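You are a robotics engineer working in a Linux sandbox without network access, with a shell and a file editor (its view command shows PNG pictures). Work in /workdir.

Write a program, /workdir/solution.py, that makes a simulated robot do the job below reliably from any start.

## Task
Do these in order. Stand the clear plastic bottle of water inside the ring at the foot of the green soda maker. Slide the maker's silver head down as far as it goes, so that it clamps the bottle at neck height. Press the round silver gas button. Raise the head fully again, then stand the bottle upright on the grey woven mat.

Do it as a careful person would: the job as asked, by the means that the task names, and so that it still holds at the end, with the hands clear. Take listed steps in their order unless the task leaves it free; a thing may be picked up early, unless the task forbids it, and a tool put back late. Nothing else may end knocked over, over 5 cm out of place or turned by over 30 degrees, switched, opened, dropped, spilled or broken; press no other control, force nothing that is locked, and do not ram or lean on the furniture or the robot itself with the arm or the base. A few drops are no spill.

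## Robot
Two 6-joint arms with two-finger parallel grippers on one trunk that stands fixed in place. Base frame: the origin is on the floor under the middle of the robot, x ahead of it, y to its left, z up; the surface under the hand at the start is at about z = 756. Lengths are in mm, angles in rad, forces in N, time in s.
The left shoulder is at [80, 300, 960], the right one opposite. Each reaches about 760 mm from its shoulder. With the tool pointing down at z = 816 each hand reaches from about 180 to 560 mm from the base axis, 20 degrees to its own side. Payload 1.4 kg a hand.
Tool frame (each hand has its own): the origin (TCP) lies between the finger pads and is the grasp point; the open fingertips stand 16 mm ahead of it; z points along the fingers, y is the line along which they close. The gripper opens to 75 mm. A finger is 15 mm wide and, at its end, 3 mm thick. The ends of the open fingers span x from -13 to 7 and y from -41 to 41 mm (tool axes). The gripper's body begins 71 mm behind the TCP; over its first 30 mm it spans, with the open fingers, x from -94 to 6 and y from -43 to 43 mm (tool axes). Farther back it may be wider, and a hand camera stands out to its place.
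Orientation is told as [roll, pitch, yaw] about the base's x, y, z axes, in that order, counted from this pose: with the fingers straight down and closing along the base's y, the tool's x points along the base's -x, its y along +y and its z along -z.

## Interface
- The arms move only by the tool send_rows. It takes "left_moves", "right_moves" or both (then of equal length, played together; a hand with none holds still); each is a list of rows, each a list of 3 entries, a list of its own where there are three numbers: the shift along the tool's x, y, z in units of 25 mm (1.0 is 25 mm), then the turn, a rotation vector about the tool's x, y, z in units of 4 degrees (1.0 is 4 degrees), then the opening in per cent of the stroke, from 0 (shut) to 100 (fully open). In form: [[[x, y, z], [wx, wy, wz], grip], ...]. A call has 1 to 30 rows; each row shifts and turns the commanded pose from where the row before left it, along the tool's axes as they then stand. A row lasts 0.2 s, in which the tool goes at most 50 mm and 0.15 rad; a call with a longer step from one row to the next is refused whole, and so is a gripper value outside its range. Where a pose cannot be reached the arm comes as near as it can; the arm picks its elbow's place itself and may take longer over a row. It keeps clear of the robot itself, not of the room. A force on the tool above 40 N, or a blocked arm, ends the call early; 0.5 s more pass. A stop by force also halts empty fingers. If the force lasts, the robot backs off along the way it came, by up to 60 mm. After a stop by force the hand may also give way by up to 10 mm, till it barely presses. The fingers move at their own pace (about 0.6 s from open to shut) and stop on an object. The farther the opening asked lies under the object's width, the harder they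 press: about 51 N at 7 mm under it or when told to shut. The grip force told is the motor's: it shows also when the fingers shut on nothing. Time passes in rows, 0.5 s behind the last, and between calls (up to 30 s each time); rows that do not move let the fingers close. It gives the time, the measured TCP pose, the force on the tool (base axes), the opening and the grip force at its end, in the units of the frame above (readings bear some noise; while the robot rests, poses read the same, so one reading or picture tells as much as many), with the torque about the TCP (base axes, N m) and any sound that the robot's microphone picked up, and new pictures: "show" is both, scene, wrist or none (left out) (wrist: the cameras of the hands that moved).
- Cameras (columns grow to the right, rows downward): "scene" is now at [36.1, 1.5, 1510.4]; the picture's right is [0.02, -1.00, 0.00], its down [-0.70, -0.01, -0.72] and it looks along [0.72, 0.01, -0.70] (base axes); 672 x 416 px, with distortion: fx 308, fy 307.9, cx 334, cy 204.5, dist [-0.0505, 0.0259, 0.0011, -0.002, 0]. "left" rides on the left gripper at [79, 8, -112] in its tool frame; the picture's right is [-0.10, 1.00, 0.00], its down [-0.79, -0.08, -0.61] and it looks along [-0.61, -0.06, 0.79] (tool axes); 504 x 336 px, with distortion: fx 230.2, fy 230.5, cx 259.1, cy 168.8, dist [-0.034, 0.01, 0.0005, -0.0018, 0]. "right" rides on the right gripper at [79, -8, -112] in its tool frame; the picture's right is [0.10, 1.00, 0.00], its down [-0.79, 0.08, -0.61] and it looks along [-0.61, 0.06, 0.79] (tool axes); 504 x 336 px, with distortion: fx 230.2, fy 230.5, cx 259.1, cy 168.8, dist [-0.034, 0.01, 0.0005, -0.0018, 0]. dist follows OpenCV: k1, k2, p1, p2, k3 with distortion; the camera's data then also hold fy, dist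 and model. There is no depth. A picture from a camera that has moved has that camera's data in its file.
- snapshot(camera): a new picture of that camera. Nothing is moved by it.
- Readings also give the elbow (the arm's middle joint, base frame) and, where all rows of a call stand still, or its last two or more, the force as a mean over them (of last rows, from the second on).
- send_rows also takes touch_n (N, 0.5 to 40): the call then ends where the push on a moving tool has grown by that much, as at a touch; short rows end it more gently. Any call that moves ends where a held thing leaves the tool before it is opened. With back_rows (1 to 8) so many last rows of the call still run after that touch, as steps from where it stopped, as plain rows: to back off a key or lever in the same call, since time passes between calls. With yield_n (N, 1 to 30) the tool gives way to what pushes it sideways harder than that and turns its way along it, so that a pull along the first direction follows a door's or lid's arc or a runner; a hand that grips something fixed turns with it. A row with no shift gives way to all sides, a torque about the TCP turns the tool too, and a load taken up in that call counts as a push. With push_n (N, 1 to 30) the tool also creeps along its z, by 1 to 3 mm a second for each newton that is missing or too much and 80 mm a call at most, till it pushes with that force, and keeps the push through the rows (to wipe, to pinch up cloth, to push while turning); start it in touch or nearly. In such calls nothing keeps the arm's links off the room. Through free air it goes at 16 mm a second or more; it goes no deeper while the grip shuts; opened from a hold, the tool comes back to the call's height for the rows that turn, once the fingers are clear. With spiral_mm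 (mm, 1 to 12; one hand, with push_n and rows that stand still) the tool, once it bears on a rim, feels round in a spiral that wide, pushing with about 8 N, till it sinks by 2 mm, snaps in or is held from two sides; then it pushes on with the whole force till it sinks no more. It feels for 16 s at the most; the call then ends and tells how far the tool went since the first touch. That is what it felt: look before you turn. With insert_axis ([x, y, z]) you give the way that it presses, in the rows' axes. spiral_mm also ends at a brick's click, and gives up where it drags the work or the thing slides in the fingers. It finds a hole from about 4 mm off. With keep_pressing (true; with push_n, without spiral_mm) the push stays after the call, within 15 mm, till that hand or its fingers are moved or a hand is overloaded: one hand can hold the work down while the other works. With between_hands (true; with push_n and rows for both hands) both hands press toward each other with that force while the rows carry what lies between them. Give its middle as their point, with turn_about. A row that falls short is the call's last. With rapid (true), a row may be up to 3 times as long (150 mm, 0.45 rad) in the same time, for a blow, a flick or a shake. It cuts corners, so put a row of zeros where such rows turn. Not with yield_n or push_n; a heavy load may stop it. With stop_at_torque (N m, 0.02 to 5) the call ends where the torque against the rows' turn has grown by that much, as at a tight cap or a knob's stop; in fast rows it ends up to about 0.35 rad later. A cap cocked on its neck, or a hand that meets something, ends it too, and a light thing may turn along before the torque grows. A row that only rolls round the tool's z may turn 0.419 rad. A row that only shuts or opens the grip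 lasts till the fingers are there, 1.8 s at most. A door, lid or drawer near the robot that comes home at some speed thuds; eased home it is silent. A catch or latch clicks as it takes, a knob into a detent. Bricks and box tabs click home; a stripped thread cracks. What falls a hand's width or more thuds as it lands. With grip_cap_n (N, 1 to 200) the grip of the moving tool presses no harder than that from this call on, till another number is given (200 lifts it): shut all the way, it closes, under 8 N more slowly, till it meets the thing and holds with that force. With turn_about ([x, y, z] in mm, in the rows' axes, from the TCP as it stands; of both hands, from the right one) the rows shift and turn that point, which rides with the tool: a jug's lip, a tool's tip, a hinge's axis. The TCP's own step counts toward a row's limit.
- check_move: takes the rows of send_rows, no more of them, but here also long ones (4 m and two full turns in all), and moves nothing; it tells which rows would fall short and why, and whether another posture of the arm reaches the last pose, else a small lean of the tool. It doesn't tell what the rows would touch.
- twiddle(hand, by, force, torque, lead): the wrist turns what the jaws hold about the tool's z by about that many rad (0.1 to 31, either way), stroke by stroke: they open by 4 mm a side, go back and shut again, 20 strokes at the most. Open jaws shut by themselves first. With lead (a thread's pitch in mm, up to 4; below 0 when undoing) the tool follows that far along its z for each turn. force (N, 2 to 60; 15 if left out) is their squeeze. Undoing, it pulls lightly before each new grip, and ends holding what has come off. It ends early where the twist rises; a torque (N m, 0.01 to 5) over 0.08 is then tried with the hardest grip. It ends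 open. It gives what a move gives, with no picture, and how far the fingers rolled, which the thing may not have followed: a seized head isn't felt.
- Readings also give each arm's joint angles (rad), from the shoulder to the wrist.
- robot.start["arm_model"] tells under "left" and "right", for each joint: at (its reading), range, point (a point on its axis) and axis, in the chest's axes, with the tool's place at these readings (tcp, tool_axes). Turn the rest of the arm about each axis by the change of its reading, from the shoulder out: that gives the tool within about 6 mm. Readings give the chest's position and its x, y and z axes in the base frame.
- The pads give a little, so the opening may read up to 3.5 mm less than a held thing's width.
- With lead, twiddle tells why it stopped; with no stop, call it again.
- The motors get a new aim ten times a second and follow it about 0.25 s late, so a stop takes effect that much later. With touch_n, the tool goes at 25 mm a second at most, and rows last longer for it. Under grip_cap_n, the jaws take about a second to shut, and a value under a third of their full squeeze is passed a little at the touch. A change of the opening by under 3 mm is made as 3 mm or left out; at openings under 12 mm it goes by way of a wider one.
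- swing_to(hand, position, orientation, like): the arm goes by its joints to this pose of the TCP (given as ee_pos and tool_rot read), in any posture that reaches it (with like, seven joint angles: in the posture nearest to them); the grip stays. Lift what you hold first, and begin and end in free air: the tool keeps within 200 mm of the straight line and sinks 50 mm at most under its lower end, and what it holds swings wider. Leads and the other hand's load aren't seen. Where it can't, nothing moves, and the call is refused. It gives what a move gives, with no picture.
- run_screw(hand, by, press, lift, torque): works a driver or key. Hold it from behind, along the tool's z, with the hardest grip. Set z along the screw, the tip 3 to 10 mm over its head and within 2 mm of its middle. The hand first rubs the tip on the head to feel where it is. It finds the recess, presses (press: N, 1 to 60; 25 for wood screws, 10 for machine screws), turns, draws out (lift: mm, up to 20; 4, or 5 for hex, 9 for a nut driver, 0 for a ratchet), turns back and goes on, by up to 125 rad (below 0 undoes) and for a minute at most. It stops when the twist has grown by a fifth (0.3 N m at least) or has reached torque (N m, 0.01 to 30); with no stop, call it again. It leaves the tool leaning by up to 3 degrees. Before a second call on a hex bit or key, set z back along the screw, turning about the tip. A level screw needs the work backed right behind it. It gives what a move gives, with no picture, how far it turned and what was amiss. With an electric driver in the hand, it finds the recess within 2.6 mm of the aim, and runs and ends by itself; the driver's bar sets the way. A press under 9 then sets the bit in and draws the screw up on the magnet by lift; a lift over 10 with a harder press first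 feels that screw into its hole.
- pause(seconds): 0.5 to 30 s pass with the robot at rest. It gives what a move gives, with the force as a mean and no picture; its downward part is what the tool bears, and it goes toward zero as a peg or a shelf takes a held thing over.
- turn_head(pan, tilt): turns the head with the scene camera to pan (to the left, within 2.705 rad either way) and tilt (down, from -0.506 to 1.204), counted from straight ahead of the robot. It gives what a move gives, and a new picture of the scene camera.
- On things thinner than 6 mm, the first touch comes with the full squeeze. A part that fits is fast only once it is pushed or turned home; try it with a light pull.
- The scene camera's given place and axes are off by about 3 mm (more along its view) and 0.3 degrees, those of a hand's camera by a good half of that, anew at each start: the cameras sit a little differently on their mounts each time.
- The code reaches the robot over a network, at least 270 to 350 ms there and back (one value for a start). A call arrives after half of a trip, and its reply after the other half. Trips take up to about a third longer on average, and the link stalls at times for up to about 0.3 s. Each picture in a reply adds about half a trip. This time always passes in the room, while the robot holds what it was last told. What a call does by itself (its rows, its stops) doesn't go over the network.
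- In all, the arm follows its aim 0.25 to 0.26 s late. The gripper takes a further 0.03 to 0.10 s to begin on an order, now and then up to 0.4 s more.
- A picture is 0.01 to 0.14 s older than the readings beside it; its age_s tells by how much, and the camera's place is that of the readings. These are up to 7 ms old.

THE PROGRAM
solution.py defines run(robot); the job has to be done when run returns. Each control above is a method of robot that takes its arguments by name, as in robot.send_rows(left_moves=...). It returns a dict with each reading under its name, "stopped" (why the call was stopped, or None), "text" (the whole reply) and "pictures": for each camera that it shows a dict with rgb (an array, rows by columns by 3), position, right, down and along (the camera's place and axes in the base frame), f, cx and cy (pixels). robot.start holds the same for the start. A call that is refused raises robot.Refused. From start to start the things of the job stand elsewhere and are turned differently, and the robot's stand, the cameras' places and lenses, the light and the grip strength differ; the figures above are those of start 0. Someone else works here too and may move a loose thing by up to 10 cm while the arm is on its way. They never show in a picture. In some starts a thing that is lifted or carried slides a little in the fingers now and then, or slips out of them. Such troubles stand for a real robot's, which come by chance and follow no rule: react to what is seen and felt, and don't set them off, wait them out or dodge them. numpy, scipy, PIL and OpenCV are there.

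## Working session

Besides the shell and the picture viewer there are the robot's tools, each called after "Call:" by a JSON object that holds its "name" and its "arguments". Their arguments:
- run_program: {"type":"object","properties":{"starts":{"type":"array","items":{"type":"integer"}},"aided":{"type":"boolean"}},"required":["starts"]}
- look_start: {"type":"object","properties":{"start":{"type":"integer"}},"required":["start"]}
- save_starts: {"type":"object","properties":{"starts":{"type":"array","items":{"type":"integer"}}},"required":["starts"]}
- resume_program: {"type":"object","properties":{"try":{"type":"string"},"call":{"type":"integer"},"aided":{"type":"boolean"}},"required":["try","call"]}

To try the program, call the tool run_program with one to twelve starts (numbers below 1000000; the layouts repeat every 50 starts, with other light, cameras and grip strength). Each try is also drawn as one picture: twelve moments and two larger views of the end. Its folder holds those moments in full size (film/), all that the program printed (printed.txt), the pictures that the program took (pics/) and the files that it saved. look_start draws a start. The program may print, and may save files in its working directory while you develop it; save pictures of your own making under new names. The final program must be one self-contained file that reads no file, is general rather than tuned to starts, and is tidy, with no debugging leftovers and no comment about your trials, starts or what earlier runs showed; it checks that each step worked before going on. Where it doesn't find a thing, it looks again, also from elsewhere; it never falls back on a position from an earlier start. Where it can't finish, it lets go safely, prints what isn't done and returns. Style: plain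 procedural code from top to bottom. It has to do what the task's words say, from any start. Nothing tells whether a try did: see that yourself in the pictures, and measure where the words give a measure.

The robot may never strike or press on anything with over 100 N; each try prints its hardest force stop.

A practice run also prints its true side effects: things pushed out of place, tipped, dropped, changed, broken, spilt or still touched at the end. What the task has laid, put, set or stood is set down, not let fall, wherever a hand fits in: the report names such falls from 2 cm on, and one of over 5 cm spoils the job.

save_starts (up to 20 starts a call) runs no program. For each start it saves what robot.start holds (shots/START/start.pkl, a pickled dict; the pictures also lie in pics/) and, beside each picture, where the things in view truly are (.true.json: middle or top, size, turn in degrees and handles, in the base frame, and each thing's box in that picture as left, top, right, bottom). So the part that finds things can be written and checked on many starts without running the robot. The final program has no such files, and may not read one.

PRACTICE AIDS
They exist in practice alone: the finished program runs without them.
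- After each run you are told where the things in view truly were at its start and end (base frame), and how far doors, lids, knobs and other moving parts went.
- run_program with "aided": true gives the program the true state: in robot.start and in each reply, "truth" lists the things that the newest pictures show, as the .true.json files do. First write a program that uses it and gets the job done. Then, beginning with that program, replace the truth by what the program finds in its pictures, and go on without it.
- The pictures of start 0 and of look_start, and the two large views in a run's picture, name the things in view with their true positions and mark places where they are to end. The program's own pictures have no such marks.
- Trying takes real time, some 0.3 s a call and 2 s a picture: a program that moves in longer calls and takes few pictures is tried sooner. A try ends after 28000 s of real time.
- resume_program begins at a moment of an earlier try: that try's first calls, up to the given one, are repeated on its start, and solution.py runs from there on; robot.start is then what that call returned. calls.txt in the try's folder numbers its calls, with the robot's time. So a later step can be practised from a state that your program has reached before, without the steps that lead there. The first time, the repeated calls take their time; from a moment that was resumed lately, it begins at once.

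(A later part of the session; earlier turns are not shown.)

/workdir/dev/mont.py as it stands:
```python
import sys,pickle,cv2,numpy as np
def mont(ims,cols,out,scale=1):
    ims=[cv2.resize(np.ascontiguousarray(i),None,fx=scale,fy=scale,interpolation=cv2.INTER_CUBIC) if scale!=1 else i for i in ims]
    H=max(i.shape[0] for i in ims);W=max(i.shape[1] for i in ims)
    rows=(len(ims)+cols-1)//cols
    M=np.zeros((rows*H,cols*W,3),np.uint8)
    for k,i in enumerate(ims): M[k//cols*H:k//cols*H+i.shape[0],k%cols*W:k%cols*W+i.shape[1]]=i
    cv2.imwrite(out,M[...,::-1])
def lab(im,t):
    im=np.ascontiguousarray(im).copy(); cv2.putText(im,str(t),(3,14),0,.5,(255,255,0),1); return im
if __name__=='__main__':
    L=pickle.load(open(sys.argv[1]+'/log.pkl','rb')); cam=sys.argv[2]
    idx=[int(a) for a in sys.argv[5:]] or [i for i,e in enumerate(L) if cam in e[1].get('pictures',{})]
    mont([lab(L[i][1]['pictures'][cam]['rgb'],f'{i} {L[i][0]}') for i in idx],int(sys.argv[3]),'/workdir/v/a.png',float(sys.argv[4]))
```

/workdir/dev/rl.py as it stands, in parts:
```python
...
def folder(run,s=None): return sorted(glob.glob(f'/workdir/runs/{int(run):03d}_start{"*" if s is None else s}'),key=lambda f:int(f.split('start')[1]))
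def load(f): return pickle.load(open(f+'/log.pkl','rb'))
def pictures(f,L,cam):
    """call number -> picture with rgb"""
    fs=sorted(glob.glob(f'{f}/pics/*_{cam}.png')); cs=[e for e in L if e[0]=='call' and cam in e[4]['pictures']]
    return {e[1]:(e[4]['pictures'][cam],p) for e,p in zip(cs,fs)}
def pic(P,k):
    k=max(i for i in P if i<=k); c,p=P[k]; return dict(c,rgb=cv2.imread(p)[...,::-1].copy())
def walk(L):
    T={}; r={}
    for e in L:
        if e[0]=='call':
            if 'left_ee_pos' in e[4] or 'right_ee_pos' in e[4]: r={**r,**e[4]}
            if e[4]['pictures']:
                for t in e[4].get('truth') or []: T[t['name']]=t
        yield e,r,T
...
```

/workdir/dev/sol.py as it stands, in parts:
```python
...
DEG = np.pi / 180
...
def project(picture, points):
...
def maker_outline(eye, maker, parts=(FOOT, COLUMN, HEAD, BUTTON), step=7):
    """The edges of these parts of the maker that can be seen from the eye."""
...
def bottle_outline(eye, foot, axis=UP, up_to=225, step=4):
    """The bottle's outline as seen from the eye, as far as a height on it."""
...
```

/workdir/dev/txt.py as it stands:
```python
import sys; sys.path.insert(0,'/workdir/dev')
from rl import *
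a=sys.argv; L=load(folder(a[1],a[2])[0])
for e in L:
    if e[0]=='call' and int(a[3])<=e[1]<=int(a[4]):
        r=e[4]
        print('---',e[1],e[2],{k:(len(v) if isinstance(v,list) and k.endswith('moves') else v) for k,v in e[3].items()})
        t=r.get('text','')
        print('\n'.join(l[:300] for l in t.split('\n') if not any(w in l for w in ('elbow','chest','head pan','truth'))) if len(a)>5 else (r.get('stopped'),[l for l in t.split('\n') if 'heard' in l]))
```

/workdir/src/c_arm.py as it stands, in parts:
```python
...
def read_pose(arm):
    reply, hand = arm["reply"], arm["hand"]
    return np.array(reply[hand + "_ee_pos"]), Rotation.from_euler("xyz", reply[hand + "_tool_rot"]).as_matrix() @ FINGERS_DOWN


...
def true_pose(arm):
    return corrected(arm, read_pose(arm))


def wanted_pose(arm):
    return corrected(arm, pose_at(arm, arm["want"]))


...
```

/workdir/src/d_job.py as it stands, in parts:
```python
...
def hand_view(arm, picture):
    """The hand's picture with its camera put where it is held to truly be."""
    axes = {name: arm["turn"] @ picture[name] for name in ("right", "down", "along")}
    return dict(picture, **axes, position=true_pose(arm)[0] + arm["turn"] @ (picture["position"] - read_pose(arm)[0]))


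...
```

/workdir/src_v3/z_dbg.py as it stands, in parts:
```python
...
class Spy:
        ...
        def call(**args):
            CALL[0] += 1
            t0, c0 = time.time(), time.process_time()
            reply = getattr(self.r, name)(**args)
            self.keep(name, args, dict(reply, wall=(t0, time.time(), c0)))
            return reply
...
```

Call:
{"name": "run_program", "arguments": {"starts": [104,105,106,107,108,109,110,111,112,113,114,115], "aided": false}}

```text
start 104: the program ran to its end; ended at 291 s after 162 calls; force stops 0; side effects: none; picture: runs/026_start104/film.png
truly, at the start (base frame, mm): soda bottle middle [451.0, -257.0, 869.0], turned -144.0 degrees; soda maker bottle seat top [512.0, -120.0, 777.0], turned -90.0 degrees; soda maker head middle [525.0, -120.0, 1084.0], slid to 0.8 (shut 0.0, open 58.0); soda maker gas button middle [630.0, -120.0, 1151.0], slid to -0.0 (shut 0.0, open 3.0); woven table mat middle [505.0, 210.0, 758.0], its own corners [[665.0, 452.0, 758.0], [334.0, 438.0, 760.0], [351.0, -23.0, 758.0], [682.0, -9.0, 759.0]], 100% lying open; soda maker middle [565.0, -120.0, 952.0], turned -90.0 degrees
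truly, at the end (base frame, mm): soda bottle middle [549.0, 172.0, 870.0], turned -103.0 degrees; soda maker bottle seat top [512.0, -120.0, 777.0], turned -90.0 degrees; soda maker head middle [525.0, -120.0, 1084.0], slid to 0.2 (shut 0.0, open 58.0); soda maker gas button middle [630.0, -120.0, 1151.0], slid to -0.0 (shut 0.0, open 3.0); woven table mat middle [505.0, 210.0, 758.0], its own corners [[665.0, 452.0, 758.0], [334.0, 438.0, 760.0], [351.0, -23.0, 758.0], [682.0, -9.0, 759.0]], 100% lying open
truly, parts that move: soda maker head slides from 0 (shut) to 58 (open) mm: 0.8 at the start, 0 to 58 on the way, 0.2 at the end; soda maker gas button slides from 0 (shut) to 3 (open) mm: -0 at the start, -0 to -0 on the way, -0 at the end
Done: the water is fizzed and the bottle stands on the mat.

start 105: the program ran to its end; ended at 283 s after 158 calls; force stops 0; side effects: none; picture: runs/026_start105/film.png
truly, at the start (base frame, mm): soda bottle middle [376.0, -157.0, 869.0], turned 177.0 degrees; soda maker bottle seat top [512.0, -70.0, 777.0], turned -90.0 degrees; soda maker head middle [525.0, -70.0, 1084.0], slid to 0.8 (shut 0.0, open 58.0); soda maker gas button middle [630.0, -70.0, 1151.0], slid to -0.0 (shut 0.0, open 3.0); woven table mat middle [505.0, 260.0, 758.0], its own corners [[665.0, 502.0, 758.0], [334.0, 488.0, 760.0], [351.0, 27.0, 758.0], [682.0, 41.0, 759.0]], 100% lying open; soda maker middle [565.0, -70.0, 952.0], turned -90.0 degrees
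truly, at the end (base frame, mm): soda bottle middle [545.0, 253.0, 870.0], turned -132.0 degrees; soda maker bottle seat top [512.0, -70.0, 777.0], turned -90.0 degrees; soda maker head middle [525.0, -70.0, 1084.0], slid to 0.2 (shut 0.0, open 58.0); soda maker gas button middle [630.0, -70.0, 1151.0], slid to -0.0 (shut 0.0, open 3.0); woven table mat middle [505.0, 260.0, 758.0], its own corners [[665.0, 502.0, 758.0], [334.0, 488.0, 760.0], [351.0, 27.0, 758.0], [682.0, 41.0, 759.0]], 100% lying open
truly, parts that move: soda maker head slides from 0 (shut) to 58 (open) mm: 0.8 at the start, 0 to 58 on the way, 0.2 at the end; soda maker gas button slides from 0 (shut) to 3 (open) mm: -0 at the start, -0 to -0 on the way, -0 at the end
Done: the water is fizzed and the bottle stands on the mat.

start 106: the program ran to its end; ended at 298 s after 160 calls; force stops 0; side effects: none; picture: runs/026_start106/film.png
truly, at the start (base frame, mm): soda bottle middle [418.0, -278.0, 869.0], turned 65.0 degrees; soda maker bottle seat top [512.0, -70.0, 777.0], turned -90.0 degrees; soda maker head middle [525.0, -70.0, 1084.0], slid to 0.8 (shut 0.0, open 58.0); soda maker gas button middle [630.0, -70.0, 1151.0], slid to -0.0 (shut 0.0, open 3.0); woven table mat middle [505.0, 260.0, 758.0], its own corners [[665.0, 502.0, 758.0], [334.0, 488.0, 760.0], [351.0, 27.0, 758.0], [682.0, 41.0, 759.0]], 100% lying open; soda maker middle [565.0, -70.0, 952.0], turned -90.0 degrees
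truly, at the end (base frame, mm): soda bottle middle [545.0, 207.0, 870.0], turned 119.0 degrees; soda maker bottle seat top [512.0, -70.0, 777.0], turned -90.0 degrees; soda maker head middle [525.0, -70.0, 1084.0], slid to 0.2 (shut 0.0, open 58.0); soda maker gas button middle [630.0, -70.0, 1151.0], slid to -0.0 (shut 0.0, open 3.0); woven table mat middle [505.0, 260.0, 758.0], its own corners [[665.0, 502.0, 758.0], [334.0, 488.0, 760.0], [351.0, 27.0, 758.0], [682.0, 41.0, 759.0]], 100% lying open
truly, parts that move: soda maker head slides from 0 (shut) to 58 (open) mm: 0.8 at the start, 0 to 58 on the way, 0.2 at the end; soda maker gas button slides from 0 (shut) to 3 (open) mm: -0 at the start, -0 to 3 on the way, -0 at the end
Done: the water is fizzed and the bottle stands on the mat.

start 107: the program ran to its end; ended at 326 s after 172 calls; force stops 0; side effects: none; picture: runs/026_start107/film.png
truly, at the start (base frame, mm): soda bottle middle [475.0, -296.0, 869.0], turned 93.0 degrees; soda maker bottle seat top [512.0, -70.0, 777.0], turned -90.0 degrees; soda maker head middle [525.0, -70.0, 1084.0], slid to 0.8 (shut 0.0, open 58.0); soda maker gas button middle [630.0, -70.0, 1151.0], slid to -0.0 (shut 0.0, open 3.0); woven table mat middle [505.0, 260.0, 758.0], its own corners [[665.0, 502.0, 758.0], [334.0, 488.0, 760.0], [351.0, 27.0, 758.0], [682.0, 41.0, 759.0]], 100% lying open; soda maker middle [565.0, -70.0, 952.0], turned -90.0 degrees
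truly, at the end (base frame, mm): soda bottle middle [482.0, 261.0, 870.0], turned 149.0 degrees; soda maker bottle seat top [512.0, -70.0, 777.0], turned -90.0 degrees; soda maker head middle [525.0, -70.0, 1084.0], slid to 0.2 (shut 0.0, open 58.0); soda maker gas button middle [630.0, -70.0, 1151.0], slid to -0.0 (shut 0.0, open 3.0); woven table mat middle [505.0, 260.0, 758.0], its own corners [[665.0, 502.0, 758.0], [334.0, 488.0, 760.0], [351.0, 27.0, 758.0], [682.0, 41.0, 759.0]], 100% lying open
truly, parts that move: soda maker head slides from 0 (shut) to 58 (open) mm: 0.8 at the start, 0 to 58 on the way, 0.2 at the end; soda maker gas button slides from 0 (shut) to 3 (open) mm: -0 at the start, -0 to 3 on the way, -0 at the end
Done: the water is fizzed and the bottle stands on the mat.

start 108: the program ran to its end; ended at 330 s after 179 calls; force stops 0; side effects: none; picture: runs/026_start108/film.png
truly, at the start (base frame, mm): soda bottle middle [384.0, -243.0, 869.0], turned 112.0 degrees; soda maker bottle seat top [512.0, -20.0, 777.0], turned -90.0 degrees; soda maker head middle [525.0, -20.0, 1084.0], slid to 0.8 (shut 0.0, open 58.0); soda maker gas button middle [630.0, -20.0, 1151.0], slid to -0.0 (shut 0.0, open 3.0); woven table mat middle [505.0, 310.0, 758.0], its own corners [[665.0, 552.0, 758.0], [334.0, 538.0, 760.0], [351.0, 77.0, 758.0], [682.0, 91.0, 759.0]], 100% lying open; soda maker middle [565.0, -20.0, 952.0], turned -90.0 degrees
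truly, at the end (base frame, mm): soda bottle middle [533.0, 282.0, 870.0], turned 176.0 degrees; soda maker bottle seat top [512.0, -20.0, 777.0], turned -90.0 degrees; soda maker head middle [525.0, -20.0, 1084.0], slid to 0.2 (shut 0.0, open 58.0); soda maker gas button middle [630.0, -20.0, 1151.0], slid to -0.0 (shut 0.0, open 3.0); woven table mat middle [505.0, 310.0, 758.0], its own corners [[665.0, 552.0, 758.0], [334.0, 538.0, 760.0], [351.0, 77.0, 758.0], [682.0, 91.0, 759.0]], 100% lying open
truly, parts that move: soda maker head slides from 0 (shut) to 58 (open) mm: 0.8 at the start, 0 to 58 on the way, 0.2 at the end; soda maker gas button slides from 0 (shut) to 3 (open) mm: -0 at the start, -0 to -0 on the way, -0 at the end
Trouble, trying to stand the bottle in the ring: stopped in row 1 (right hand): the held thing left the tool; the commanded pose is now the measured one
Done: the water is fizzed and the bottle stands on the mat.

start 109: the program ran to its end; ended at 282 s after 158 calls; force stops 0; side effects: none; picture: runs/026_start109/film.png
truly, at the start (base frame, mm): soda bottle middle [450.0, -309.0, 869.0], turned 179.0 degrees; soda maker bottle seat top [562.0, -70.0, 777.0], turned -90.0 degrees; soda maker head middle [575.0, -70.0, 1084.0], slid to 0.8 (shut 0.0, open 58.0); soda maker gas button middle [680.0, -70.0, 1151.0], slid to -0.0 (shut 0.0, open 3.0); woven table mat middle [555.0, 260.0, 758.0], its own corners [[715.0, 502.0, 758.0], [384.0, 488.0, 760.0], [401.0, 27.0, 758.0], [732.0, 41.0, 759.0]], 100% lying open
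truly, at the end (base frame, mm): soda bottle middle [534.0, 264.0, 870.0], turned -119.0 degrees; soda maker bottle seat top [562.0, -70.0, 777.0], turned -90.0 degrees; soda maker head middle [575.0, -70.0, 1084.0], slid to 0.5 (shut 0.0, open 58.0); soda maker gas button middle [680.0, -70.0, 1151.0], slid to -0.0 (shut 0.0, open 3.0); woven table mat middle [555.0, 260.0, 758.0], its own corners [[715.0, 502.0, 758.0], [384.0, 488.0, 760.0], [401.0, 27.0, 758.0], [732.0, 41.0, 759.0]], 100% lying open
truly, parts that move: soda maker head slides from 0 (shut) to 58 (open) mm: 0.8 at the start, 0.3 to 58 on the way, 0.5 at the end; soda maker gas button slides from 0 (shut) to 3 (open) mm: -0 at the start, -0 to -0 on the way, -0 at the end
Done: the water is fizzed and the bottle stands on the mat.

start 110: the program ran to its end; ended at 346 s after 192 calls; force stops 0; side effects: none; picture: runs/026_start110/film.png
truly, at the start (base frame, mm): soda bottle middle [465.0, -213.0, 869.0], turned 12.0 degrees; soda maker bottle seat top [512.0, -20.0, 777.0], turned -90.0 degrees; soda maker head middle [525.0, -20.0, 1084.0], slid to 0.8 (shut 0.0, open 58.0); soda maker gas button middle [630.0, -20.0, 1151.0], slid to -0.0 (shut 0.0, open 3.0); woven table mat middle [505.0, 310.0, 758.0], its own corners [[665.0, 552.0, 758.0], [334.0, 538.0, 760.0], [351.0, 77.0, 758.0], [682.0, 91.0, 759.0]], 100% lying open; soda maker middle [565.0, -20.0, 952.0], turned -90.0 degrees
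truly, at the end (base frame, mm): soda bottle middle [489.0, 316.0, 870.0], turned 94.0 degrees; soda maker bottle seat top [512.0, -20.0, 777.0], turned -90.0 degrees; soda maker head middle [525.0, -20.0, 1084.0], slid to 0.2 (shut 0.0, open 58.0); soda maker gas button middle [630.0, -20.0, 1151.0], slid to -0.0 (shut 0.0, open 3.0); woven table mat middle [505.0, 310.0, 758.0], its own corners [[665.0, 552.0, 758.0], [334.0, 538.0, 760.0], [351.0, 77.0, 758.0], [682.0, 91.0, 759.0]], 100% lying open
truly, parts that move: soda maker head slides from 0 (shut) to 58 (open) mm: 0.8 at the start, 0 to 58 on the way, 0.2 at the end; soda maker gas button slides from 0 (shut) to 3 (open) mm: -0 at the start, -0 to -0 on the way, -0 at the end
Done: the water is fizzed and the bottle stands on the mat.

start 111: the program ran to its end; ended at 280 s after 165 calls; force stops 0; side effects: none; picture: runs/026_start111/film.png
truly, at the start (base frame, mm): soda bottle middle [528.0, -300.0, 869.0], turned 173.0 degrees; soda maker bottle seat top [562.0, -120.0, 777.0], turned -90.0 degrees; soda maker head middle [575.0, -120.0, 1084.0], slid to 0.8 (shut 0.0, open 58.0); soda maker gas button middle [680.0, -120.0, 1151.0], slid to -0.0 (shut 0.0, open 3.0); woven table mat middle [555.0, 210.0, 758.0], its own corners [[715.0, 452.0, 758.0], [384.0, 438.0, 760.0], [401.0, -23.0, 758.0], [732.0, -9.0, 759.0]], 100% lying open
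truly, at the end (base frame, mm): soda bottle middle [496.0, 86.0, 870.0], turned -159.0 degrees; soda maker bottle seat top [562.0, -120.0, 777.0], turned -90.0 degrees; soda maker head middle [575.0, -120.0, 1084.0], slid to 0.2 (shut 0.0, open 58.0); soda maker gas button middle [680.0, -120.0, 1151.0], slid to -0.0 (shut 0.0, open 3.0); woven table mat middle [555.0, 210.0, 758.0], its own corners [[715.0, 452.0, 758.0], [384.0, 438.0, 760.0], [401.0, -23.0, 758.0], [732.0, -9.0, 759.0]], 100% lying open
truly, parts that move: soda maker head slides from 0 (shut) to 58 (open) mm: 0.8 at the start, 0 to 58 on the way, 0.2 at the end; soda maker gas button slides from 0 (shut) to 3 (open) mm: -0 at the start, -0 to 3 on the way, -0 at the end
Done: the water is fizzed and the bottle stands on the mat.

start 112: the program ran to its end; ended at 276 s after 157 calls; force stops 0; side effects: none; picture: runs/026_start112/film.png
truly, at the start (base frame, mm): soda bottle middle [488.0, -217.0, 869.0], turned -88.0 degrees; soda maker bottle seat top [562.0, -70.0, 777.0], turned -90.0 degrees; soda maker head middle [575.0, -70.0, 1084.0], slid to 0.8 (shut 0.0, open 58.0); soda maker gas button middle [680.0, -70.0, 1151.0], slid to -0.0 (shut 0.0, open 3.0); woven table mat middle [555.0, 260.0, 758.0], its own corners [[715.0, 502.0, 758.0], [384.0, 488.0, 760.0], [401.0, 27.0, 758.0], [732.0, 41.0, 759.0]], 100% lying open; soda maker middle [615.0, -70.0, 952.0], turned -90.0 degrees
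truly, at the end (base frame, mm): soda bottle middle [527.0, 266.0, 870.0], turned -25.0 degrees; soda maker bottle seat top [562.0, -70.0, 777.0], turned -90.0 degrees; soda maker head middle [575.0, -70.0, 1084.0], slid to 0.2 (shut 0.0, open 58.0); soda maker gas button middle [680.0, -70.0, 1151.0], slid to -0.0 (shut 0.0, open 3.0); woven table mat middle [555.0, 260.0, 758.0], its own corners [[715.0, 502.0, 758.0], [384.0, 488.0, 760.0], [401.0, 27.0, 758.0], [732.0, 41.0, 759.0]], 100% lying open
truly, parts that move: soda maker head slides from 0 (shut) to 58 (open) mm: 0.8 at the start, 0 to 58 on the way, 0.2 at the end; soda maker gas button slides from 0 (shut) to 3 (open) mm: -0 at the start, -0 to 3 on the way, -0 at the end
Done: the water is fizzed and the bottle stands on the mat.

start 113: the program ran to its end; ended at 385 s after 220 calls; force stops 0; side effects: none; picture: runs/026_start113/film.png
truly, at the start (base frame, mm): soda bottle middle [402.0, -261.0, 869.0], turned -151.0 degrees; soda maker bottle seat top [512.0, -70.0, 777.0], turned -90.0 degrees; soda maker head middle [525.0, -70.0, 1084.0], slid to 0.8 (shut 0.0, open 58.0); soda maker gas button middle [630.0, -70.0, 1151.0], slid to -0.0 (shut 0.0, open 3.0); woven table mat middle [505.0, 260.0, 758.0], its own corners [[665.0, 502.0, 758.0], [334.0, 488.0, 760.0], [351.0, 27.0, 758.0], [682.0, 41.0, 759.0]], 100% lying open; soda maker middle [565.0, -70.0, 952.0], turned -90.0 degrees
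truly, at the end (base frame, mm): soda bottle middle [546.0, 237.0, 870.0], turned -83.0 degrees; soda maker bottle seat top [511.0, -64.0, 777.0], turned -92.0 degrees; soda maker head middle [524.0, -64.0, 1084.0], slid to 0.2 (shut 0.0, open 58.0); soda maker gas button middle [629.0, -68.0, 1151.0], slid to -0.0 (shut 0.0, open 3.0); woven table mat middle [505.0, 260.0, 758.0], its own corners [[665.0, 502.0, 758.0], [334.0, 488.0, 760.0], [351.0, 27.0, 758.0], [682.0, 41.0, 759.0]], 100% lying open
truly, parts that move: soda maker head slides from 0 (shut) to 58 (open) mm: 0.8 at the start, 0 to 58 on the way, 0.2 at the end; soda maker gas button slides from 0 (shut) to 3 (open) mm: -0 at the start, -0 to -0 on the way, -0 at the end
Trouble, trying to stand the bottle in the ring: stopped in row 7 (right hand): the held thing left the tool; the commanded pose is now the measured one
Trouble, trying to stand the bottle in the ring: the bottle has left the fingers
Done: the water is fizzed and the bottle stands on the mat.

start 114: the program ran to its end; ended at 293 s after 169 calls; force stops 0; side effects: none; picture: runs/026_start114/film.png
truly, at the start (base frame, mm): soda bottle middle [386.0, -156.0, 869.0], turned 139.0 degrees; soda maker bottle seat top [512.0, -20.0, 777.0], turned -90.0 degrees; soda maker head middle [525.0, -20.0, 1084.0], slid to 0.8 (shut 0.0, open 58.0); soda maker gas button middle [630.0, -20.0, 1151.0], slid to -0.0 (shut 0.0, open 3.0); woven table mat middle [505.0, 310.0, 758.0], its own corners [[665.0, 552.0, 758.0], [334.0, 538.0, 760.0], [351.0, 77.0, 758.0], [682.0, 91.0, 759.0]], 100% lying open; soda maker middle [565.0, -20.0, 952.0], turned -90.0 degrees
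truly, at the end (base frame, mm): soda bottle middle [490.0, 304.0, 870.0], turned -170.0 degrees; soda maker bottle seat top [512.0, -20.0, 777.0], turned -90.0 degrees; soda maker head middle [525.0, -20.0, 1084.0], slid to 0.2 (shut 0.0, open 58.0); soda maker gas button middle [630.0, -20.0, 1151.0], slid to -0.0 (shut 0.0, open 3.0); woven table mat middle [505.0, 310.0, 758.0], its own corners [[665.0, 552.0, 758.0], [334.0, 538.0, 760.0], [351.0, 77.0, 758.0], [682.0, 91.0, 759.0]], 100% lying open
truly, parts that move: soda maker head slides from 0 (shut) to 58 (open) mm: 0.8 at the start, 0 to 58 on the way, 0.2 at the end; soda maker gas button slides from 0 (shut) to 3 (open) mm: -0 at the start, -0 to -0 on the way, -0 at the end
Done: the water is fizzed and the bottle stands on the mat.

start 115: the program ran to its end; ended at 285 s after 162 calls; force stops 0; side effects: none; picture: runs/026_start115/film.png
truly, at the start (base frame, mm): soda bottle middle [429.0, -175.0, 869.0], turned -13.0 degrees; soda maker bottle seat top [562.0, -70.0, 777.0], turned -90.0 degrees; soda maker head middle [575.0, -70.0, 1084.0], slid to 0.8 (shut 0.0, open 58.0); soda maker gas button middle [680.0, -70.0, 1151.0], slid to -0.0 (shut 0.0, open 3.0); woven table mat middle [555.0, 260.0, 758.0], its own corners [[715.0, 502.0, 758.0], [384.0, 488.0, 760.0], [401.0, 27.0, 758.0], [732.0, 41.0, 759.0]], 100% lying open; soda maker middle [615.0, -70.0, 952.0], turned -90.0 degrees
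truly, at the end (base frame, mm): soda bottle middle [561.0, -68.0, 889.0], turned -3.0 degrees; soda maker head middle [575.0, -70.0, 1026.0], slid to 58.0 (shut 0.0, open 58.0); soda maker gas button middle [680.0, -70.0, 1151.0], slid to -0.0 (shut 0.0, open 3.0); woven table mat middle [555.0, 260.0, 758.0], its own corners [[715.0, 502.0, 758.0], [384.0, 488.0, 760.0], [401.0, 27.0, 758.0], [732.0, 41.0, 759.0]], 100% lying open
truly, parts that move: soda maker head slides from 0 (shut) to 58 (open) mm: 0.8 at the start, 0.7 to 58 on the way, 58 at the end; soda maker gas button slides from 0 (shut) to 3 (open) mm: -0 at the start, -0 to 0.1 on the way, -0 at the end
Trouble, trying to stand the bottle in the ring: the hand's camera can't confirm where the hand is
Trouble, trying to press the gas button: stopped in row 2 (right hand): the arm was blocked (hand on something outside); the commanded pose is now the measured one
Trouble, trying to press the gas button: the hand's camera can't confirm where the hand is
Trouble, trying to press the gas button: stopped in row 9 (left hand): the arm was blocked (hand on something outside); the commanded pose is now the measured one
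Trouble, trying to press the gas button: the hand's camera can't confirm where the hand is
Trouble, trying to press the gas button: the hand's camera can't confirm where the hand is
Not done: press the gas button; raise the head; stand the bottle on the mat
```

```bash
cd /workdir; cat > dev/z13.py <<'E'
import sys; sys.path.insert(0,'/workdir/dev')
from rl import *
run=sys.argv[1]
for f in folder(run):
    if len(sys.argv)>2 and f.split('start')[1] not in sys.argv[2:]: continue
    L=load(f); print('==',f)
    st=[e[1] for e in L if e[0]=='note' and e[2]=='step' and 'button' in e[4]['name']]; en=[e[1] for e in L if e[0]=='note' and e[2]=='step' and 'raise' in e[4]['name']] or [9999]
    if not st: continue
    heard={e[1]:[l for l in e[4].get('text','').split('\n') if 'heard' in l] for e in L if e[0]=='call'}
    for e,r,T in walk(L):
        if e[0]=='note' and st[0]<=e[1]<=en[0] and e[2] in('play','sight','pressed','push','trouble'):
            a=e[3]
            if not a: print(e[1],e[2],e[4]); continue
            a=dict(a,reply=r); h=a['hand']; p,R=sol.true_pose(a); rp=sol.read_pose(a)[0]
            print(e[1],e[2],h[0],(rp+a['shift']).round(1),'want',sol.wanted_pose(a)[0].round(),'ld',a['load'],'F',r[h+'_ft_force'],'dip %.1f'%(-np.arcsin(R[2,2])/DEG),heard[e[1]],(r['stopped'] or '')[:50],('sh',a['shift'].round(),round(e[4]['score'],2)) if e[2]=='sight' else '')
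E
python dev/z13.py 26 104 105 106 109 | cut -c1-220
```

```text
== /workdir/runs/026_start104
72 play r [ 473.8 -217.4 1182.5] want [ 473. -217. 1184.] ld 0.0 F [-4.1, 2.7, -3.8] dip 12.4 []  
73 play r [ 560.  -196.7 1181.2] want [ 561. -196. 1184.] ld 0.0 F [-7.5, -0.9, -5.9] dip 12.4 []  
74 play r [ 560.  -196.8 1181.3] want [ 561. -196. 1184.] ld 0.0 F [-4.5, -0.1, -2.8] dip 12.4 []  
75 sight r [ 564.2 -198.3 1182.6] want [ 566. -197. 1185.] ld 0.0 F [-4.5, -0.1, -2.8] dip 13.3 []  ('sh', array([-9., -9., 15.]), np.float64(0.45))
76 play r [ 623.  -132.2 1185.1] want [ 624. -131. 1184.] ld 0.0 F [-13.0, -2.8, -7.5] dip 12.2 []  
77 play r [ 625.6 -130.5 1165.2] want [ 624. -131. 1164.] ld 0.0 F [6.3, 1.2, 3.3] dip 11.5 []  
78 play r [ 627.7 -129.8 1167.4] want [ 624. -131. 1164.] ld -9.0 F [-1.3, 0.0, -0.6] dip 9.7 ['heard: click'] stopped in row 9 (right hand): the arm was blocked 
78 pressed r [ 627.7 -129.8 1167.4] want [ 628. -130. 1167.] ld 0.0 F [-1.3, 0.0, -0.6] dip 9.7 ['heard: click'] stopped in row 9 (right hand): the arm was blocked 
79 play r [ 621.1 -133.5 1180.6] want [ 624. -131. 1189.] ld 0.0 F [-7.0, -0.2, -4.1] dip 13.9 []  
80 play r [ 481.8 -275.1 1186.1] want [ 485. -275. 1189.] ld 0.0 F [4.2, -0.5, 3.1] dip 13.9 []  
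== /workdir/runs/026_start105
73 play r [ 470.1 -164.7 1182.8] want [ 470. -165. 1183.] ld 0.0 F [-3.2, 1.7, -3.1] dip 12.2 []  
74 play r [ 558.6 -144.1 1183.8] want [ 558. -145. 1183.] ld 0.0 F [-8.6, -1.1, -5.7] dip 12.0 []  
75 play r [ 558.8 -144.  1184.3] want [ 558. -145. 1183.] ld 0.0 F [-3.3, -1.4, -2.1] dip 12.0 []  
76 sight r [ 568.3 -143.1 1185.3] want [ 568. -144. 1185.] ld 0.0 F [-3.3, -1.4, -2.1] dip 11.8 []  ('sh', array([-6., -4., 17.]), np.float64(0.5))
77 play r [ 622.2  -81.2 1185.6] want [ 621.  -80. 1184.] ld 0.0 F [0.9, -0.3, 0.5] dip 12.0 []  
78 play r [ 623.2  -80.2 1167. ] want [ 621.  -80. 1164.] ld 0.0 F [6.8, 1.9, 4.6] dip 11.5 []  
79 play r [ 627.4  -80.2 1167.3] want [ 621.  -80. 1163.] ld -9.0 F [-0.9, 0.4, -0.8] dip 9.5 ['heard: click'] stopped in row 9 (right hand): the arm was blocked 
79 pressed r [ 627.4  -80.2 1167.3] want [ 627.  -80. 1167.] ld 0.0 F [-0.9, 0.4, -0.8] dip 9.5 ['heard: click'] stopped in row 9 (right hand): the arm was blocked 
80 play r [ 618.7  -81.4 1180.3] want [ 621.  -80. 1189.] ld 0.0 F [-7.8, -2.3, -4.5] dip 13.7 []  
81 play r [ 478.8 -222.4 1186.9] want [ 481. -223. 1189.] ld 0.0 F [3.4, 1.5, 1.2] dip 13.9 []  
== /workdir/runs/026_start106
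70 play r [ 473.2 -170.4 1182.4] want [ 472. -169. 1184.] ld 0.0 F [-4.9, 2.2, -3.5] dip 12.1 []  
71 play r [ 560.1 -148.1 1183.7] want [ 560. -148. 1184.] ld 0.0 F [-6.4, -0.8, -4.4] dip 12.1 []  
72 play r [ 560.1 -148.1 1183.8] want [ 560. -148. 1184.] ld 0.0 F [-3.8, -1.3, -2.7] dip 12.1 []  
73 sight r [ 568.5 -145.5 1186.4] want [ 569. -146. 1186.] ld 0.0 F [-3.8, -1.3, -2.7] dip 11.8 []  ('sh', array([-6., -9.,  7.]), np.float64(0.5))
74 play r [ 622.4  -85.4 1186.4] want [ 624.  -84. 1184.] ld 0.0 F [-10.1, -3.3, -6.9] dip 12.0 []  
75 play r [ 625.4  -84.3 1175.6] want [ 624.  -84. 1184.] ld 0.0 F [-6.7, -2.1, -3.6] dip 12.5 []  
76 play r [ 624.6  -84.3 1184.4] want [ 624.  -84. 1184.] ld 0.0 F [4.9, 0.7, 2.9] dip 11.8 []  
77 play r [ 624.1  -83.9 1163.7] want [ 624.  -84. 1164.] ld 0.0 F [12.5, 1.9, 5.9] dip 12.0 []  
78 play r [ 626.   -84.8 1156.1] want [ 624.  -84. 1164.] ld -9.0 F [7.5, 1.9, 11.6] dip 11.5 ['heard: click']  
78 pressed r [ 626.   -84.8 1156.1] want [ 624.  -84. 1164.] ld -9.0 F [7.5, 1.9, 11.6] dip 11.5 ['heard: click']  
79 play r [ 624.2  -84.6 1189.6] want [ 624.  -84. 1188.] ld 0.0 F [5.3, 1.9, 4.2] dip 12.0 []  
80 play r [ 484.2 -225.1 1187.5] want [ 483. -226. 1189.] ld 0.0 F [4.4, -0.6, 2.3] dip 12.1 []  
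== /workdir/runs/026_start109
70 play r [ 513.1 -165.  1182.8] want [ 514. -165. 1183.] ld 0.0 F [-4.4, 1.3, -3.2] dip 12.0 []  
71 play r [ 589.7 -129.1 1185.3] want [ 590. -130. 1184.] ld 0.0 F [-7.5, -1.7, -4.7] dip 11.7 []  
72 play r [ 589.6 -129.  1185.4] want [ 590. -130. 1184.] ld 0.0 F [-4.8, -1.6, -3.4] dip 11.7 []  
73 sight r [ 591.9 -128.  1182.3] want [ 592. -129. 1180.] ld 0.0 F [-4.8, -1.6, -3.4] dip 12.8 []  ('sh', array([ 0.,  2., -1.]), np.float64(0.45))
74 play r [ 663.9  -78.8 1186.4] want [ 664.  -78. 1183.] ld 0.0 F [-11.1, -3.3, -7.5] dip 11.7 []  
75 play r [ 665.   -78.4 1168.5] want [ 664.  -78. 1163.] ld 0.0 F [7.6, 1.5, 5.5] dip 11.2 []  
76 play r [ 667.1  -77.5 1172.6] want [ 664.  -78. 1164.] ld -9.0 F [1.2, -0.3, 1.5] dip 8.6 ['heard: click'] stopped in row 9 (right hand): the arm was blocked 
76 pressed r [ 667.1  -77.5 1172.6] want [ 667.  -78. 1173.] ld 0.0 F [1.2, -0.3, 1.5] dip 8.6 ['heard: click'] stopped in row 9 (right hand): the arm was blocked 
77 play r [ 661.4  -79.7 1177.9] want [ 664.  -78. 1188.] ld 0.0 F [-9.4, -2.9, -5.1] dip 14.4 []  
78 play r [ 496.4 -193.2 1181.7] want [ 500. -193. 1188.] ld 0.0 F [0.1, 0.8, -1.6] dip 15.3 []  
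```

```bash
cd /workdir; python dev/z13.py 26 115 | cut -c1-220; python dev/rl.py 26 115 maker,plan,trouble,step,sight | cut -c1-200
```

```text
== /workdir/runs/026_start115
96 play r [ 514.2 -159.8 1184.4] want [ 514. -160. 1184.] ld 0.0 F [-8.4, 1.2, -5.2] dip 12.1 []  
97 play r [ 589.9 -126.6 1181.8] want [ 590. -126. 1184.] ld 0.0 F [1.6, -1.8, 0.6] dip 8.3 []  
98 play r [ 590.8 -126.3 1183.8] want [ 590. -126. 1184.] ld 0.0 F [-1.2, -0.2, 0.3] dip 7.8 []  
99 sight r [ 594.6 -137.  1173.2] want [ 594. -136. 1173.] ld 0.0 F [-1.2, -0.2, 0.3] dip 7.3 []  ('sh', array([-15., -15.,  -2.]), np.float64(0.41))
100 play r [ 590.4 -126.5 1183.5] want [ 590. -126. 1184.] ld 0.0 F [-6.9, -2.7, -4.5] dip 8.0 []  
101 sight r [ 591.7 -132.8 1173.3] want [ 592. -132. 1173.] ld 0.0 F [-6.9, -2.7, -4.5] dip 7.1 []  ('sh', array([-14., -21., -12.]), np.float64(0.41))
102 play r [ 590.6 -126.4 1183.5] want [ 590. -126. 1184.] ld 0.0 F [-6.9, -3.0, -5.7] dip 7.8 []  
103 sight r [ 593.8 -127.3 1175.5] want [ 594. -126. 1175.] ld 0.0 F [-6.9, -3.0, -5.7] dip 6.4 []  ('sh', array([-11., -22., -20.]), np.float64(0.41))
104 play r [ 659.9  -73.4 1119.2] want [ 649.  -78. 1171.] ld 0.0 F [8.0, 1.5, 6.0] dip 12.7 []  
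105 play r [ 659.4  -74.2 1131.6] want [ 649.  -78. 1171.] ld 0.0 F [5.9, 2.4, 8.0] dip 10.9 []  
106 play r [ 666.2  -70.6 1133. ] want [ 649.  -78. 1171.] ld 0.0 F [4.5, 1.2, 2.8] dip 9.1 [] stopped in row 2 (right hand): the arm was blocked 
106 trouble {'text': 'stopped in row 2 (right hand): the arm was blocked (hand on something outside); the commanded pose is now the measured one'}
107 play r [ 599.6 -119.3 1129.9] want [ 602. -118. 1133.] ld 0.0 F [2.4, 2.3, -0.3] dip 9.9 []  
108 play r [ 599.3 -119.4 1126.2] want [ 602. -118. 1133.] ld 0.0 F [-3.8, -0.4, -4.1] dip 10.3 []  
109 play r [ 422.5 -226.3 1294.3] want [ 602. -118. 1133.] ld 0.0 F [1.4, 0.1, 2.0] dip -3.6 []  
112 play r [ 466.  -157.6 1126.1] want [ 467. -158. 1121.] ld 0.0 F [-0.4, 0.2, 2.1] dip 9.8 []  
113 play r [ 465.8 -156.7 1125.8] want [ 467. -158. 1121.] ld 0.0 F [-0.7, -1.1, 1.6] dip 9.8 []  
114 sight r [ 468.1 -185.3 1123.9] want [ 470. -186. 1119.] ld 0.0 F [-0.7, -1.1, 1.6] dip 6.1 []  ('sh', array([ -8., -51., -22.]), np.float64(0.24))
115 play r [ 465.8 -156.7 1125.6] want [ 467. -158. 1121.] ld 0.0 F [-0.4, 0.0, 2.0] dip 9.8 []  
116 sight r [ 467.7 -183.3 1123.9] want [ 469. -184. 1119.] ld 0.0 F [-0.4, 0.0, 2.0] dip 6.0 []  ('sh', array([ -9., -49., -22.]), np.float64(0.25))
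117 play r [ 469.6 -157.  1120.8] want [ 467. -158. 1121.] ld 0.0 F [-6.0, -2.1, -5.3] dip 9.9 []  
118 sight r [ 468.3 -168.  1113.5] want [ 466. -169. 1114.] ld 0.0 F [-6.0, -2.1, -5.3] dip 8.4 []  ('sh', array([-10., -60., -29.]), np.float64(0.22))
118 trouble {'text': "the hand's camera can't confirm where the hand is"}
119 play r [ 411.  -213.6 1120.8] want [ 411. -215. 1121.] ld 0.0 F [3.9, 1.0, 1.5] dip 9.9 []  
120 play r [ 411.1 -213.6 1120.8] want [ 411. -215. 1121.] ld 0.0 F [3.1, 0.4, 0.8] dip 9.9 []  
121 play r [ 439.6 -328.4 1276.3] want [ 411. -215. 1121.] ld 0.0 F [0.9, 0.2, -0.2] dip -6.6 []  
124 play l [ 462.2   24.8 1123.7] want [ 466.   26. 1121.] ld 0.0 F [-0.2, -1.4, 2.9] dip 10.1 []  
125 play l [ 462.2   24.8 1123.7] want [ 466.   26. 1121.] ld 0.0 F [-1.0, 0.0, 1.0] dip 10.1 []  
126 sight l [ 439.7   46.7 1127.9] want [ 443.   48. 1125.] ld 0.0 F [-1.0, 0.0, 1.0] dip 3.3 []  ('sh', array([-22.,  22.,   4.]), np.float64(0.48))
127 play l [ 463.9   26.7 1120.4] want [ 466.   26. 1121.] ld 0.0 F [-3.6, 1.8, -1.6] dip 9.9 []  
128 sight l [ 466.1   18.  1131.4] want [ 468.   17. 1132.] ld 0.0 F [-3.6, 1.8, -1.6] dip 13.0 []  ('sh', array([-20.,  13.,  15.]), np.float64(0.52))
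129 play l [ 469.4   17.8 1181.2] want [ 468.   17. 1184.] ld 0.0 F [1.3, -1.8, 1.3] dip 12.4 []  
130 play l [ 595.7    4.6 1181. ] want [ 595.    3. 1184.] ld 0.0 F [-2.4, 1.2, 0.3] dip 2.4 []  
131 play l [ 596.6    4.1 1184.1] want [ 595.    3. 1184.] ld 0.0 F [-1.9, 0.3, -0.1] dip 1.6 []  
132 play l [ 596.6    4.1 1184. ] want [ 595.    3. 1184.] ld 0.0 F [-1.3, -0.4, -0.5] dip 1.6 []  
133 sight l [ 591.9    4.  1181.7] want [ 590.    3. 1181.] ld 0.0 F [-1.3, -0.4, -0.5] dip 0.0 []  ('sh', array([-25.,  13.,  13.]), np.float64(0.59))
134 play l [ 644.8  -38.6 1128.6] want [ 634.  -38. 1163.] ld 0.0 F [7.0, -3.3, 4.6] dip 4.0 [] stopped in row 9 (left hand): the arm was blocked  
134 trouble {'text': 'stopped in row 9 (left hand): the arm was blocked (hand on something outside); the commanded pose is now the measured one'}
135 play l [ 581.1   11.9 1129.3] want [ 583.   12. 1129.] ld 0.0 F [2.0, -1.6, -1.0] dip 3.7 []  
136 play l [ 579.    12.9 1119.5] want [ 583.   12. 1129.] ld 0.0 F [-3.6, 1.0, -4.1] dip 5.2 []  
137 play l [ 379.8  145.8 1327.8] want [ 583.   12. 1129.] ld 0.0 F [2.9, 0.7, 5.2] dip -7.7 []  
140 play r [ 466.7 -158.3 1123.6] want [ 468. -157. 1121.] ld 0.0 F [-4.5, -0.3, -1.0] dip 9.9 []  
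141 play r [ 466.6 -157.5 1123. ] want [ 468. -157. 1121.] ld 0.0 F [-2.4, 0.0, 0.0] dip 10.1 []  
142 sight r [ 470.  -174.7 1115.4] want [ 471. -175. 1113.] ld 0.0 F [-2.4, 0.0, 0.0] dip 9.1 []  ('sh', array([ -5., -66., -29.]), np.float64(0.22))
143 play r [ 466.6 -157.5 1123. ] want [ 468. -157. 1121.] ld 0.0 F [-2.0, -0.5, -0.6] dip 10.1 []  
144 sight r [ 470.4 -166.2 1110.7] want [ 471. -166. 1109.] ld 0.0 F [-2.0, -0.5, -0.6] dip 8.0 []  ('sh', array([ -5., -57., -34.]), np.float64(0.23))
145 play r [ 466.6 -157.5 1122.9] want [ 468. -157. 1121.] ld 0.0 F [-1.6, 0.1, 0.9] dip 10.1 []  
146 sight r [ 469.9 -171.3 1112.7] want [ 471. -171. 1111.] ld 0.0 F [-1.6, 0.1, 0.9] dip 8.0 []  ('sh', array([ -5., -63., -32.]), np.float64(0.23))
146 trouble {'text': "the hand's camera can't confirm where the hand is"}
147 play r [ 409.6 -211.2 1119.4] want [ 412. -214. 1121.] ld 0.0 F [3.5, 1.4, 2.5] dip 10.0 []  
148 play r [ 409.6 -211.2 1119.3] want [ 412. -214. 1121.] ld 0.0 F [2.7, 0.7, 0.8] dip 10.0 []  
149 play r [ 437.8 -328.2 1274. ] want [ 412. -214. 1121.] ld 0.0 F [-0.6, -0.4, -4.7] dip -5.9 []  
152 play r [ 465.1 -159.9 1128.6] want [ 468. -157. 1121.] ld 0.0 F [0.0, 0.2, 2.2] dip 9.6 []  
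153 play r [ 465.2 -160.2 1128.5] want [ 468. -157. 1121.] ld 0.0 F [-0.9, 1.0, 2.2] dip 9.8 []  
154 sight r [ 467.5 -172.2 1118.3] want [ 470. -169. 1111.] ld 0.0 F [-0.9, 1.0, 2.2] dip 9.2 []  ('sh', array([ -6., -61., -32.]), np.float64(0.22))
155 play r [ 465.2 -160.3 1128.2] want [ 468. -157. 1121.] ld 0.0 F [-0.2, 0.6, 1.4] dip 9.8 []  
156 sight r [ 468.7 -146.5 1110.4] want [ 471. -144. 1103.] ld 0.0 F [-0.2, 0.6, 1.4] dip 5.7 []  ('sh', array([ -5., -35., -40.]), np.float64(0.26))
157 play r [ 467.8 -158.6 1121.1] want [ 468. -157. 1121.] ld 0.0 F [-5.4, 0.2, -4.9] dip 10.0 []  
158 sight r [ 461.2 -142.3 1113.5] want [ 461. -141. 1113.] ld 0.0 F [-5.4, 0.2, -4.9] dip 11.7 []  ('sh', array([-12., -19., -47.]), np.float64(0.23))
158 trouble {'text': "the hand's camera can't confirm where the hand is"}
159 play r [ 413.2 -215.5 1120.3] want [ 412. -214. 1121.] ld 0.0 F [2.5, 1.0, 2.7] dip 10.1 []  
160 play r [ 413.2 -215.5 1120.2] want [ 412. -214. 1121.] ld 0.0 F [2.7, -0.1, 2.2] dip 10.1 []  
161 play r [ 442.7 -335.8 1255. ] want [ 412. -214. 1121.] ld 0.0 F [0.9, 0.2, -3.3] dip -8.8 []  
0 0s step name=find the soda maker and the bottle
8 16s step name=stand the bottle in the ring
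9 18s maker maker=[558.3 -64.8]/0.5/0 score=0.59 drop=-0.66
10 20s plan R [ 328. -576. 1300.] cost=1.60 rest=[]
13 26s sight R [ 449. -158. 1133.] sh [-17.   2.  10.] tn [ 1.2 -1.9  0.4] score=0.42 bscore=0
18 34s sight R [ 380. -234.  959.] sh [-15.  -4.   3.] tn [-0.3 -3.1  1.1] score=0.24 bscore=0.15
20 37s sight R [ 379. -237.  957.] sh [-17.  -7.   2.] tn [-0.5 -3.1  1.4] score=0.24 bscore=0.16
22 40s sight R [ 378. -237.  957.] sh [-17.  -7.   1.] tn [-0.6 -3.2  1.3] score=0.24 bscore=0.16
22 40s trouble text=the hand's camera can't confirm where the hand is
26 51s step name=stand the bottle in the ring
27 53s maker maker=[558.2 -64.9]/0.6/0 score=0.59 drop=-0.47
28 55s plan R [ 312. -573. 1312.] cost=1.38 rest=[]
31 61s sight R [ 468. -157. 1123.] sh [-16.   2.  10.] tn [ 1.1 -1.9  0.7] score=0.43 bscore=0
36 69s sight R [ 378. -228.  961.] sh [-14.   1.   5.] tn [ 0.1 -2.8  1.2] score=0.26 bscore=0.22
39 72s sight R [ 409. -193.  968.] sh [-14.  -0.   6.] tn [-0.2 -2.8  0.7] score=0.22 bscore=0.20
47 84s maker maker=[558.2 -64.9]/0.6/0 score=0.59 drop=-0.17
50 89s sight R [ 487. -208. 1009.] sh [-20.  -2.   7.] tn [-0.1 -0.9  0.9] score=0.28 bscore=0
55 95s sight R [ 523. -137. 1012.] sh [-19.  -4.   9.] tn [-0.8 -0.4  1.1] score=0.30 bscore=0
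81 133s maker maker=[558.3 -64.8]/0.4/0 score=0.58 drop=-0.52
82 133s step name=slide the head down
83 136s maker maker=[558.3 -64.8]/0.4/0 score=0.58 drop=-0.58
83 136s plan R [ 497. -188.  994.] cost=0.00 rest=[np.float64(60.0), np.float64(12.0)]
94 164s maker maker=[558.7 -65. ]/0.5/58 score=0.59 drop=55.76
94 164s step name=press the gas button
95 166s maker maker=[558.7 -65. ]/0.5/58 score=0.59 drop=55.74
95 166s plan R [ 515. -159. 1145.] cost=1.20 rest=[np.float64(36.0), np.float64(8.0)]
99 172s sight R [ 595. -137. 1173.] sh [-15. -15.  -2.] tn [-0.3 -0.7 -0.4] score=0.41 bscore=0
101 174s sight R [ 592. -133. 1173.] sh [-14. -21. -12.] tn [-0.3 -1.8 -0.4] score=0.41 bscore=0
103 175s sight R [ 594. -127. 1175.] sh [-11. -22. -20.] tn [ 2.4 -1.5 -2. ] score=0.41 bscore=0
106 182s trouble text=stopped in row 2 (right hand): the arm was blocked (hand on something outside); the comman
110 189s step name=press the gas button
111 190s maker maker=[558.6 -65. ]/0.5/58 score=0.59 drop=55.75
111 190s plan R [ 317. -598. 1282.] cost=2.80 rest=[np.float64(26.0), np.float64(2.0)]
114 196s sight R [ 468. -185. 1124.] sh [ -8. -51. -22.] tn [ 2.6 -6.5 -5.9] score=0.24 bscore=0
116 199s sight R [ 468. -183. 1124.] sh [ -9. -49. -22.] tn [ 2.6 -6.6 -6.3] score=0.25 bscore=0
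118 202s sight R [ 468. -168. 1113.] sh [-10. -60. -29.] tn [ 3.8 -7.3 -7.3] score=0.22 bscore=0
118 202s trouble text=the hand's camera can't confirm where the hand is
122 210s step name=press the gas button
123 212s maker maker=[558.6 -65. ]/0.5/58 score=0.59 drop=55.97
123 212s plan L [ 327.  576. 1303.] cost=13.59 rest=[np.float64(-39.0), np.float64(2.0)]
126 218s sight L [ 440.   47. 1128.] sh [-22.  22.   4.] tn [-2.5 -7.1 -4.6] score=0.48 bscore=0
128 221s sight L [ 466.   18. 1131.] sh [-20.  13.  15.] tn [-0.6 -4.7 -3.1] score=0.52 bscore=0
133 229s sight L [ 592.    4. 1182.] sh [-25.  13.  13.] tn [-0.3 -6.8 -3.9] score=0.59 bscore=0
134 233s trouble text=stopped in row 9 (left hand): the arm was blocked (hand on something outside); the command
138 241s step name=press the gas button
139 242s maker maker=[558.9 -64.7]/0.5/58 score=0.59 drop=55.97
139 242s plan R [ 318. -625. 1280.] cost=15.21 rest=[np.float64(26.0), np.float64(2.0)]
142 248s sight R [ 470. -175. 1115.] sh [ -5. -66. -29.] tn [ 3.6 -7.  -5.5] score=0.22 bscore=0
144 251s sight R [ 470. -166. 1111.] sh [ -5. -57. -34.] tn [ 2.7 -9.5 -6.2] score=0.23 bscore=0
146 254s sight R [ 470. -171. 1113.] sh [ -5. -63. -32.] tn [ 4.3 -7.7 -6.1] score=0.23 bscore=0
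146 254s trouble text=the hand's camera can't confirm where the hand is
150 263s step name=press the gas button
151 264s maker maker=[558.9 -64.7]/0.5/58 score=0.59 drop=55.97
151 264s plan R [ 318. -624. 1281.] cost=15.21 rest=[np.float64(26.0), np.float64(2.0)]
154 270s sight R [ 468. -172. 1118.] sh [ -6. -61. -32.] tn [ 2.9 -7.  -5.8] score=0.22 bscore=0
156 273s sight R [ 469. -147. 1110.] sh [ -5. -35. -40.] tn [  5.2  -9.5 -10.7] score=0.26 bscore=0
158 276s sight R [ 461. -142. 1114.] sh [-12. -19. -47.] tn [  5.3  -6.6 -11.9] score=0.23 bscore=0
158 276s trouble text=the hand's camera can't confirm where the hand is
```

```bash
cd /workdir; cat > dev/vs.py <<'E'
"""vs.py RUN START call... : hand pictures with the fitted outline"""
import sys; sys.path.insert(0,'/workdir/dev')
from rl import *
from mont import mont,lab
f=folder(sys.argv[1],sys.argv[2])[0]; L=load(f); ims=[]
for e,r,T in walk(L):
    if e[0]=='note' and e[2]=='sight' and str(e[1]) in sys.argv[3:]:
        a=dict(e[3],reply=r); p=pic(pictures(f,L,a['hand']),e[1]); v=sol.hand_view(a,p)
        o=sol.maker_outline(v['position'],e[4]['maker'],step=5)
        if e[4]['foot'] is not None: o=np.vstack([o,sol.bottle_outline(v['position'],e[4]['foot'],step=4)])
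        im=cv2.resize(p['rgb'],None,fx=1.5,fy=1.5,interpolation=cv2.INTER_CUBIC)
        for u in sol.project(v,o[:,:3]): cv2.circle(im,tuple(int(x) for x in np.clip((u+.5)*1.5,-9,2000)),1,(255,0,255),-1)
        ims.append(lab(im,f"{e[1]} {e[4]['score']:.2f} {e[4]['bscore']:.2f}"))
mont(ims,2,'/workdir/v/a.png')
E
python dev/vs.py 26 115 18 99 103 114; python dev/txt.py 26 115 102 104 v | grep -E 'right_(joint|ee)|---|reach|short|stopped'
```

```text
--- 102 send_rows {'right_moves': 2, 'show': 'none'}
right_ee_pos: [604.3, -105.2, 1195.5]
right_joint angles: [0.237, 0.368, 0.0, 1.155, 0.218, 1.183, -0.047]
--- 103 snapshot {'camera': 'right'}
--- 104 send_rows {'right_moves': 8, 'show': 'none'}
right_ee_pos: [670.4, -51.3, 1139.2]
right_joint angles: [0.307, 0.89, 0.0, 0.422, 0.543, 1.23, -0.079]
```

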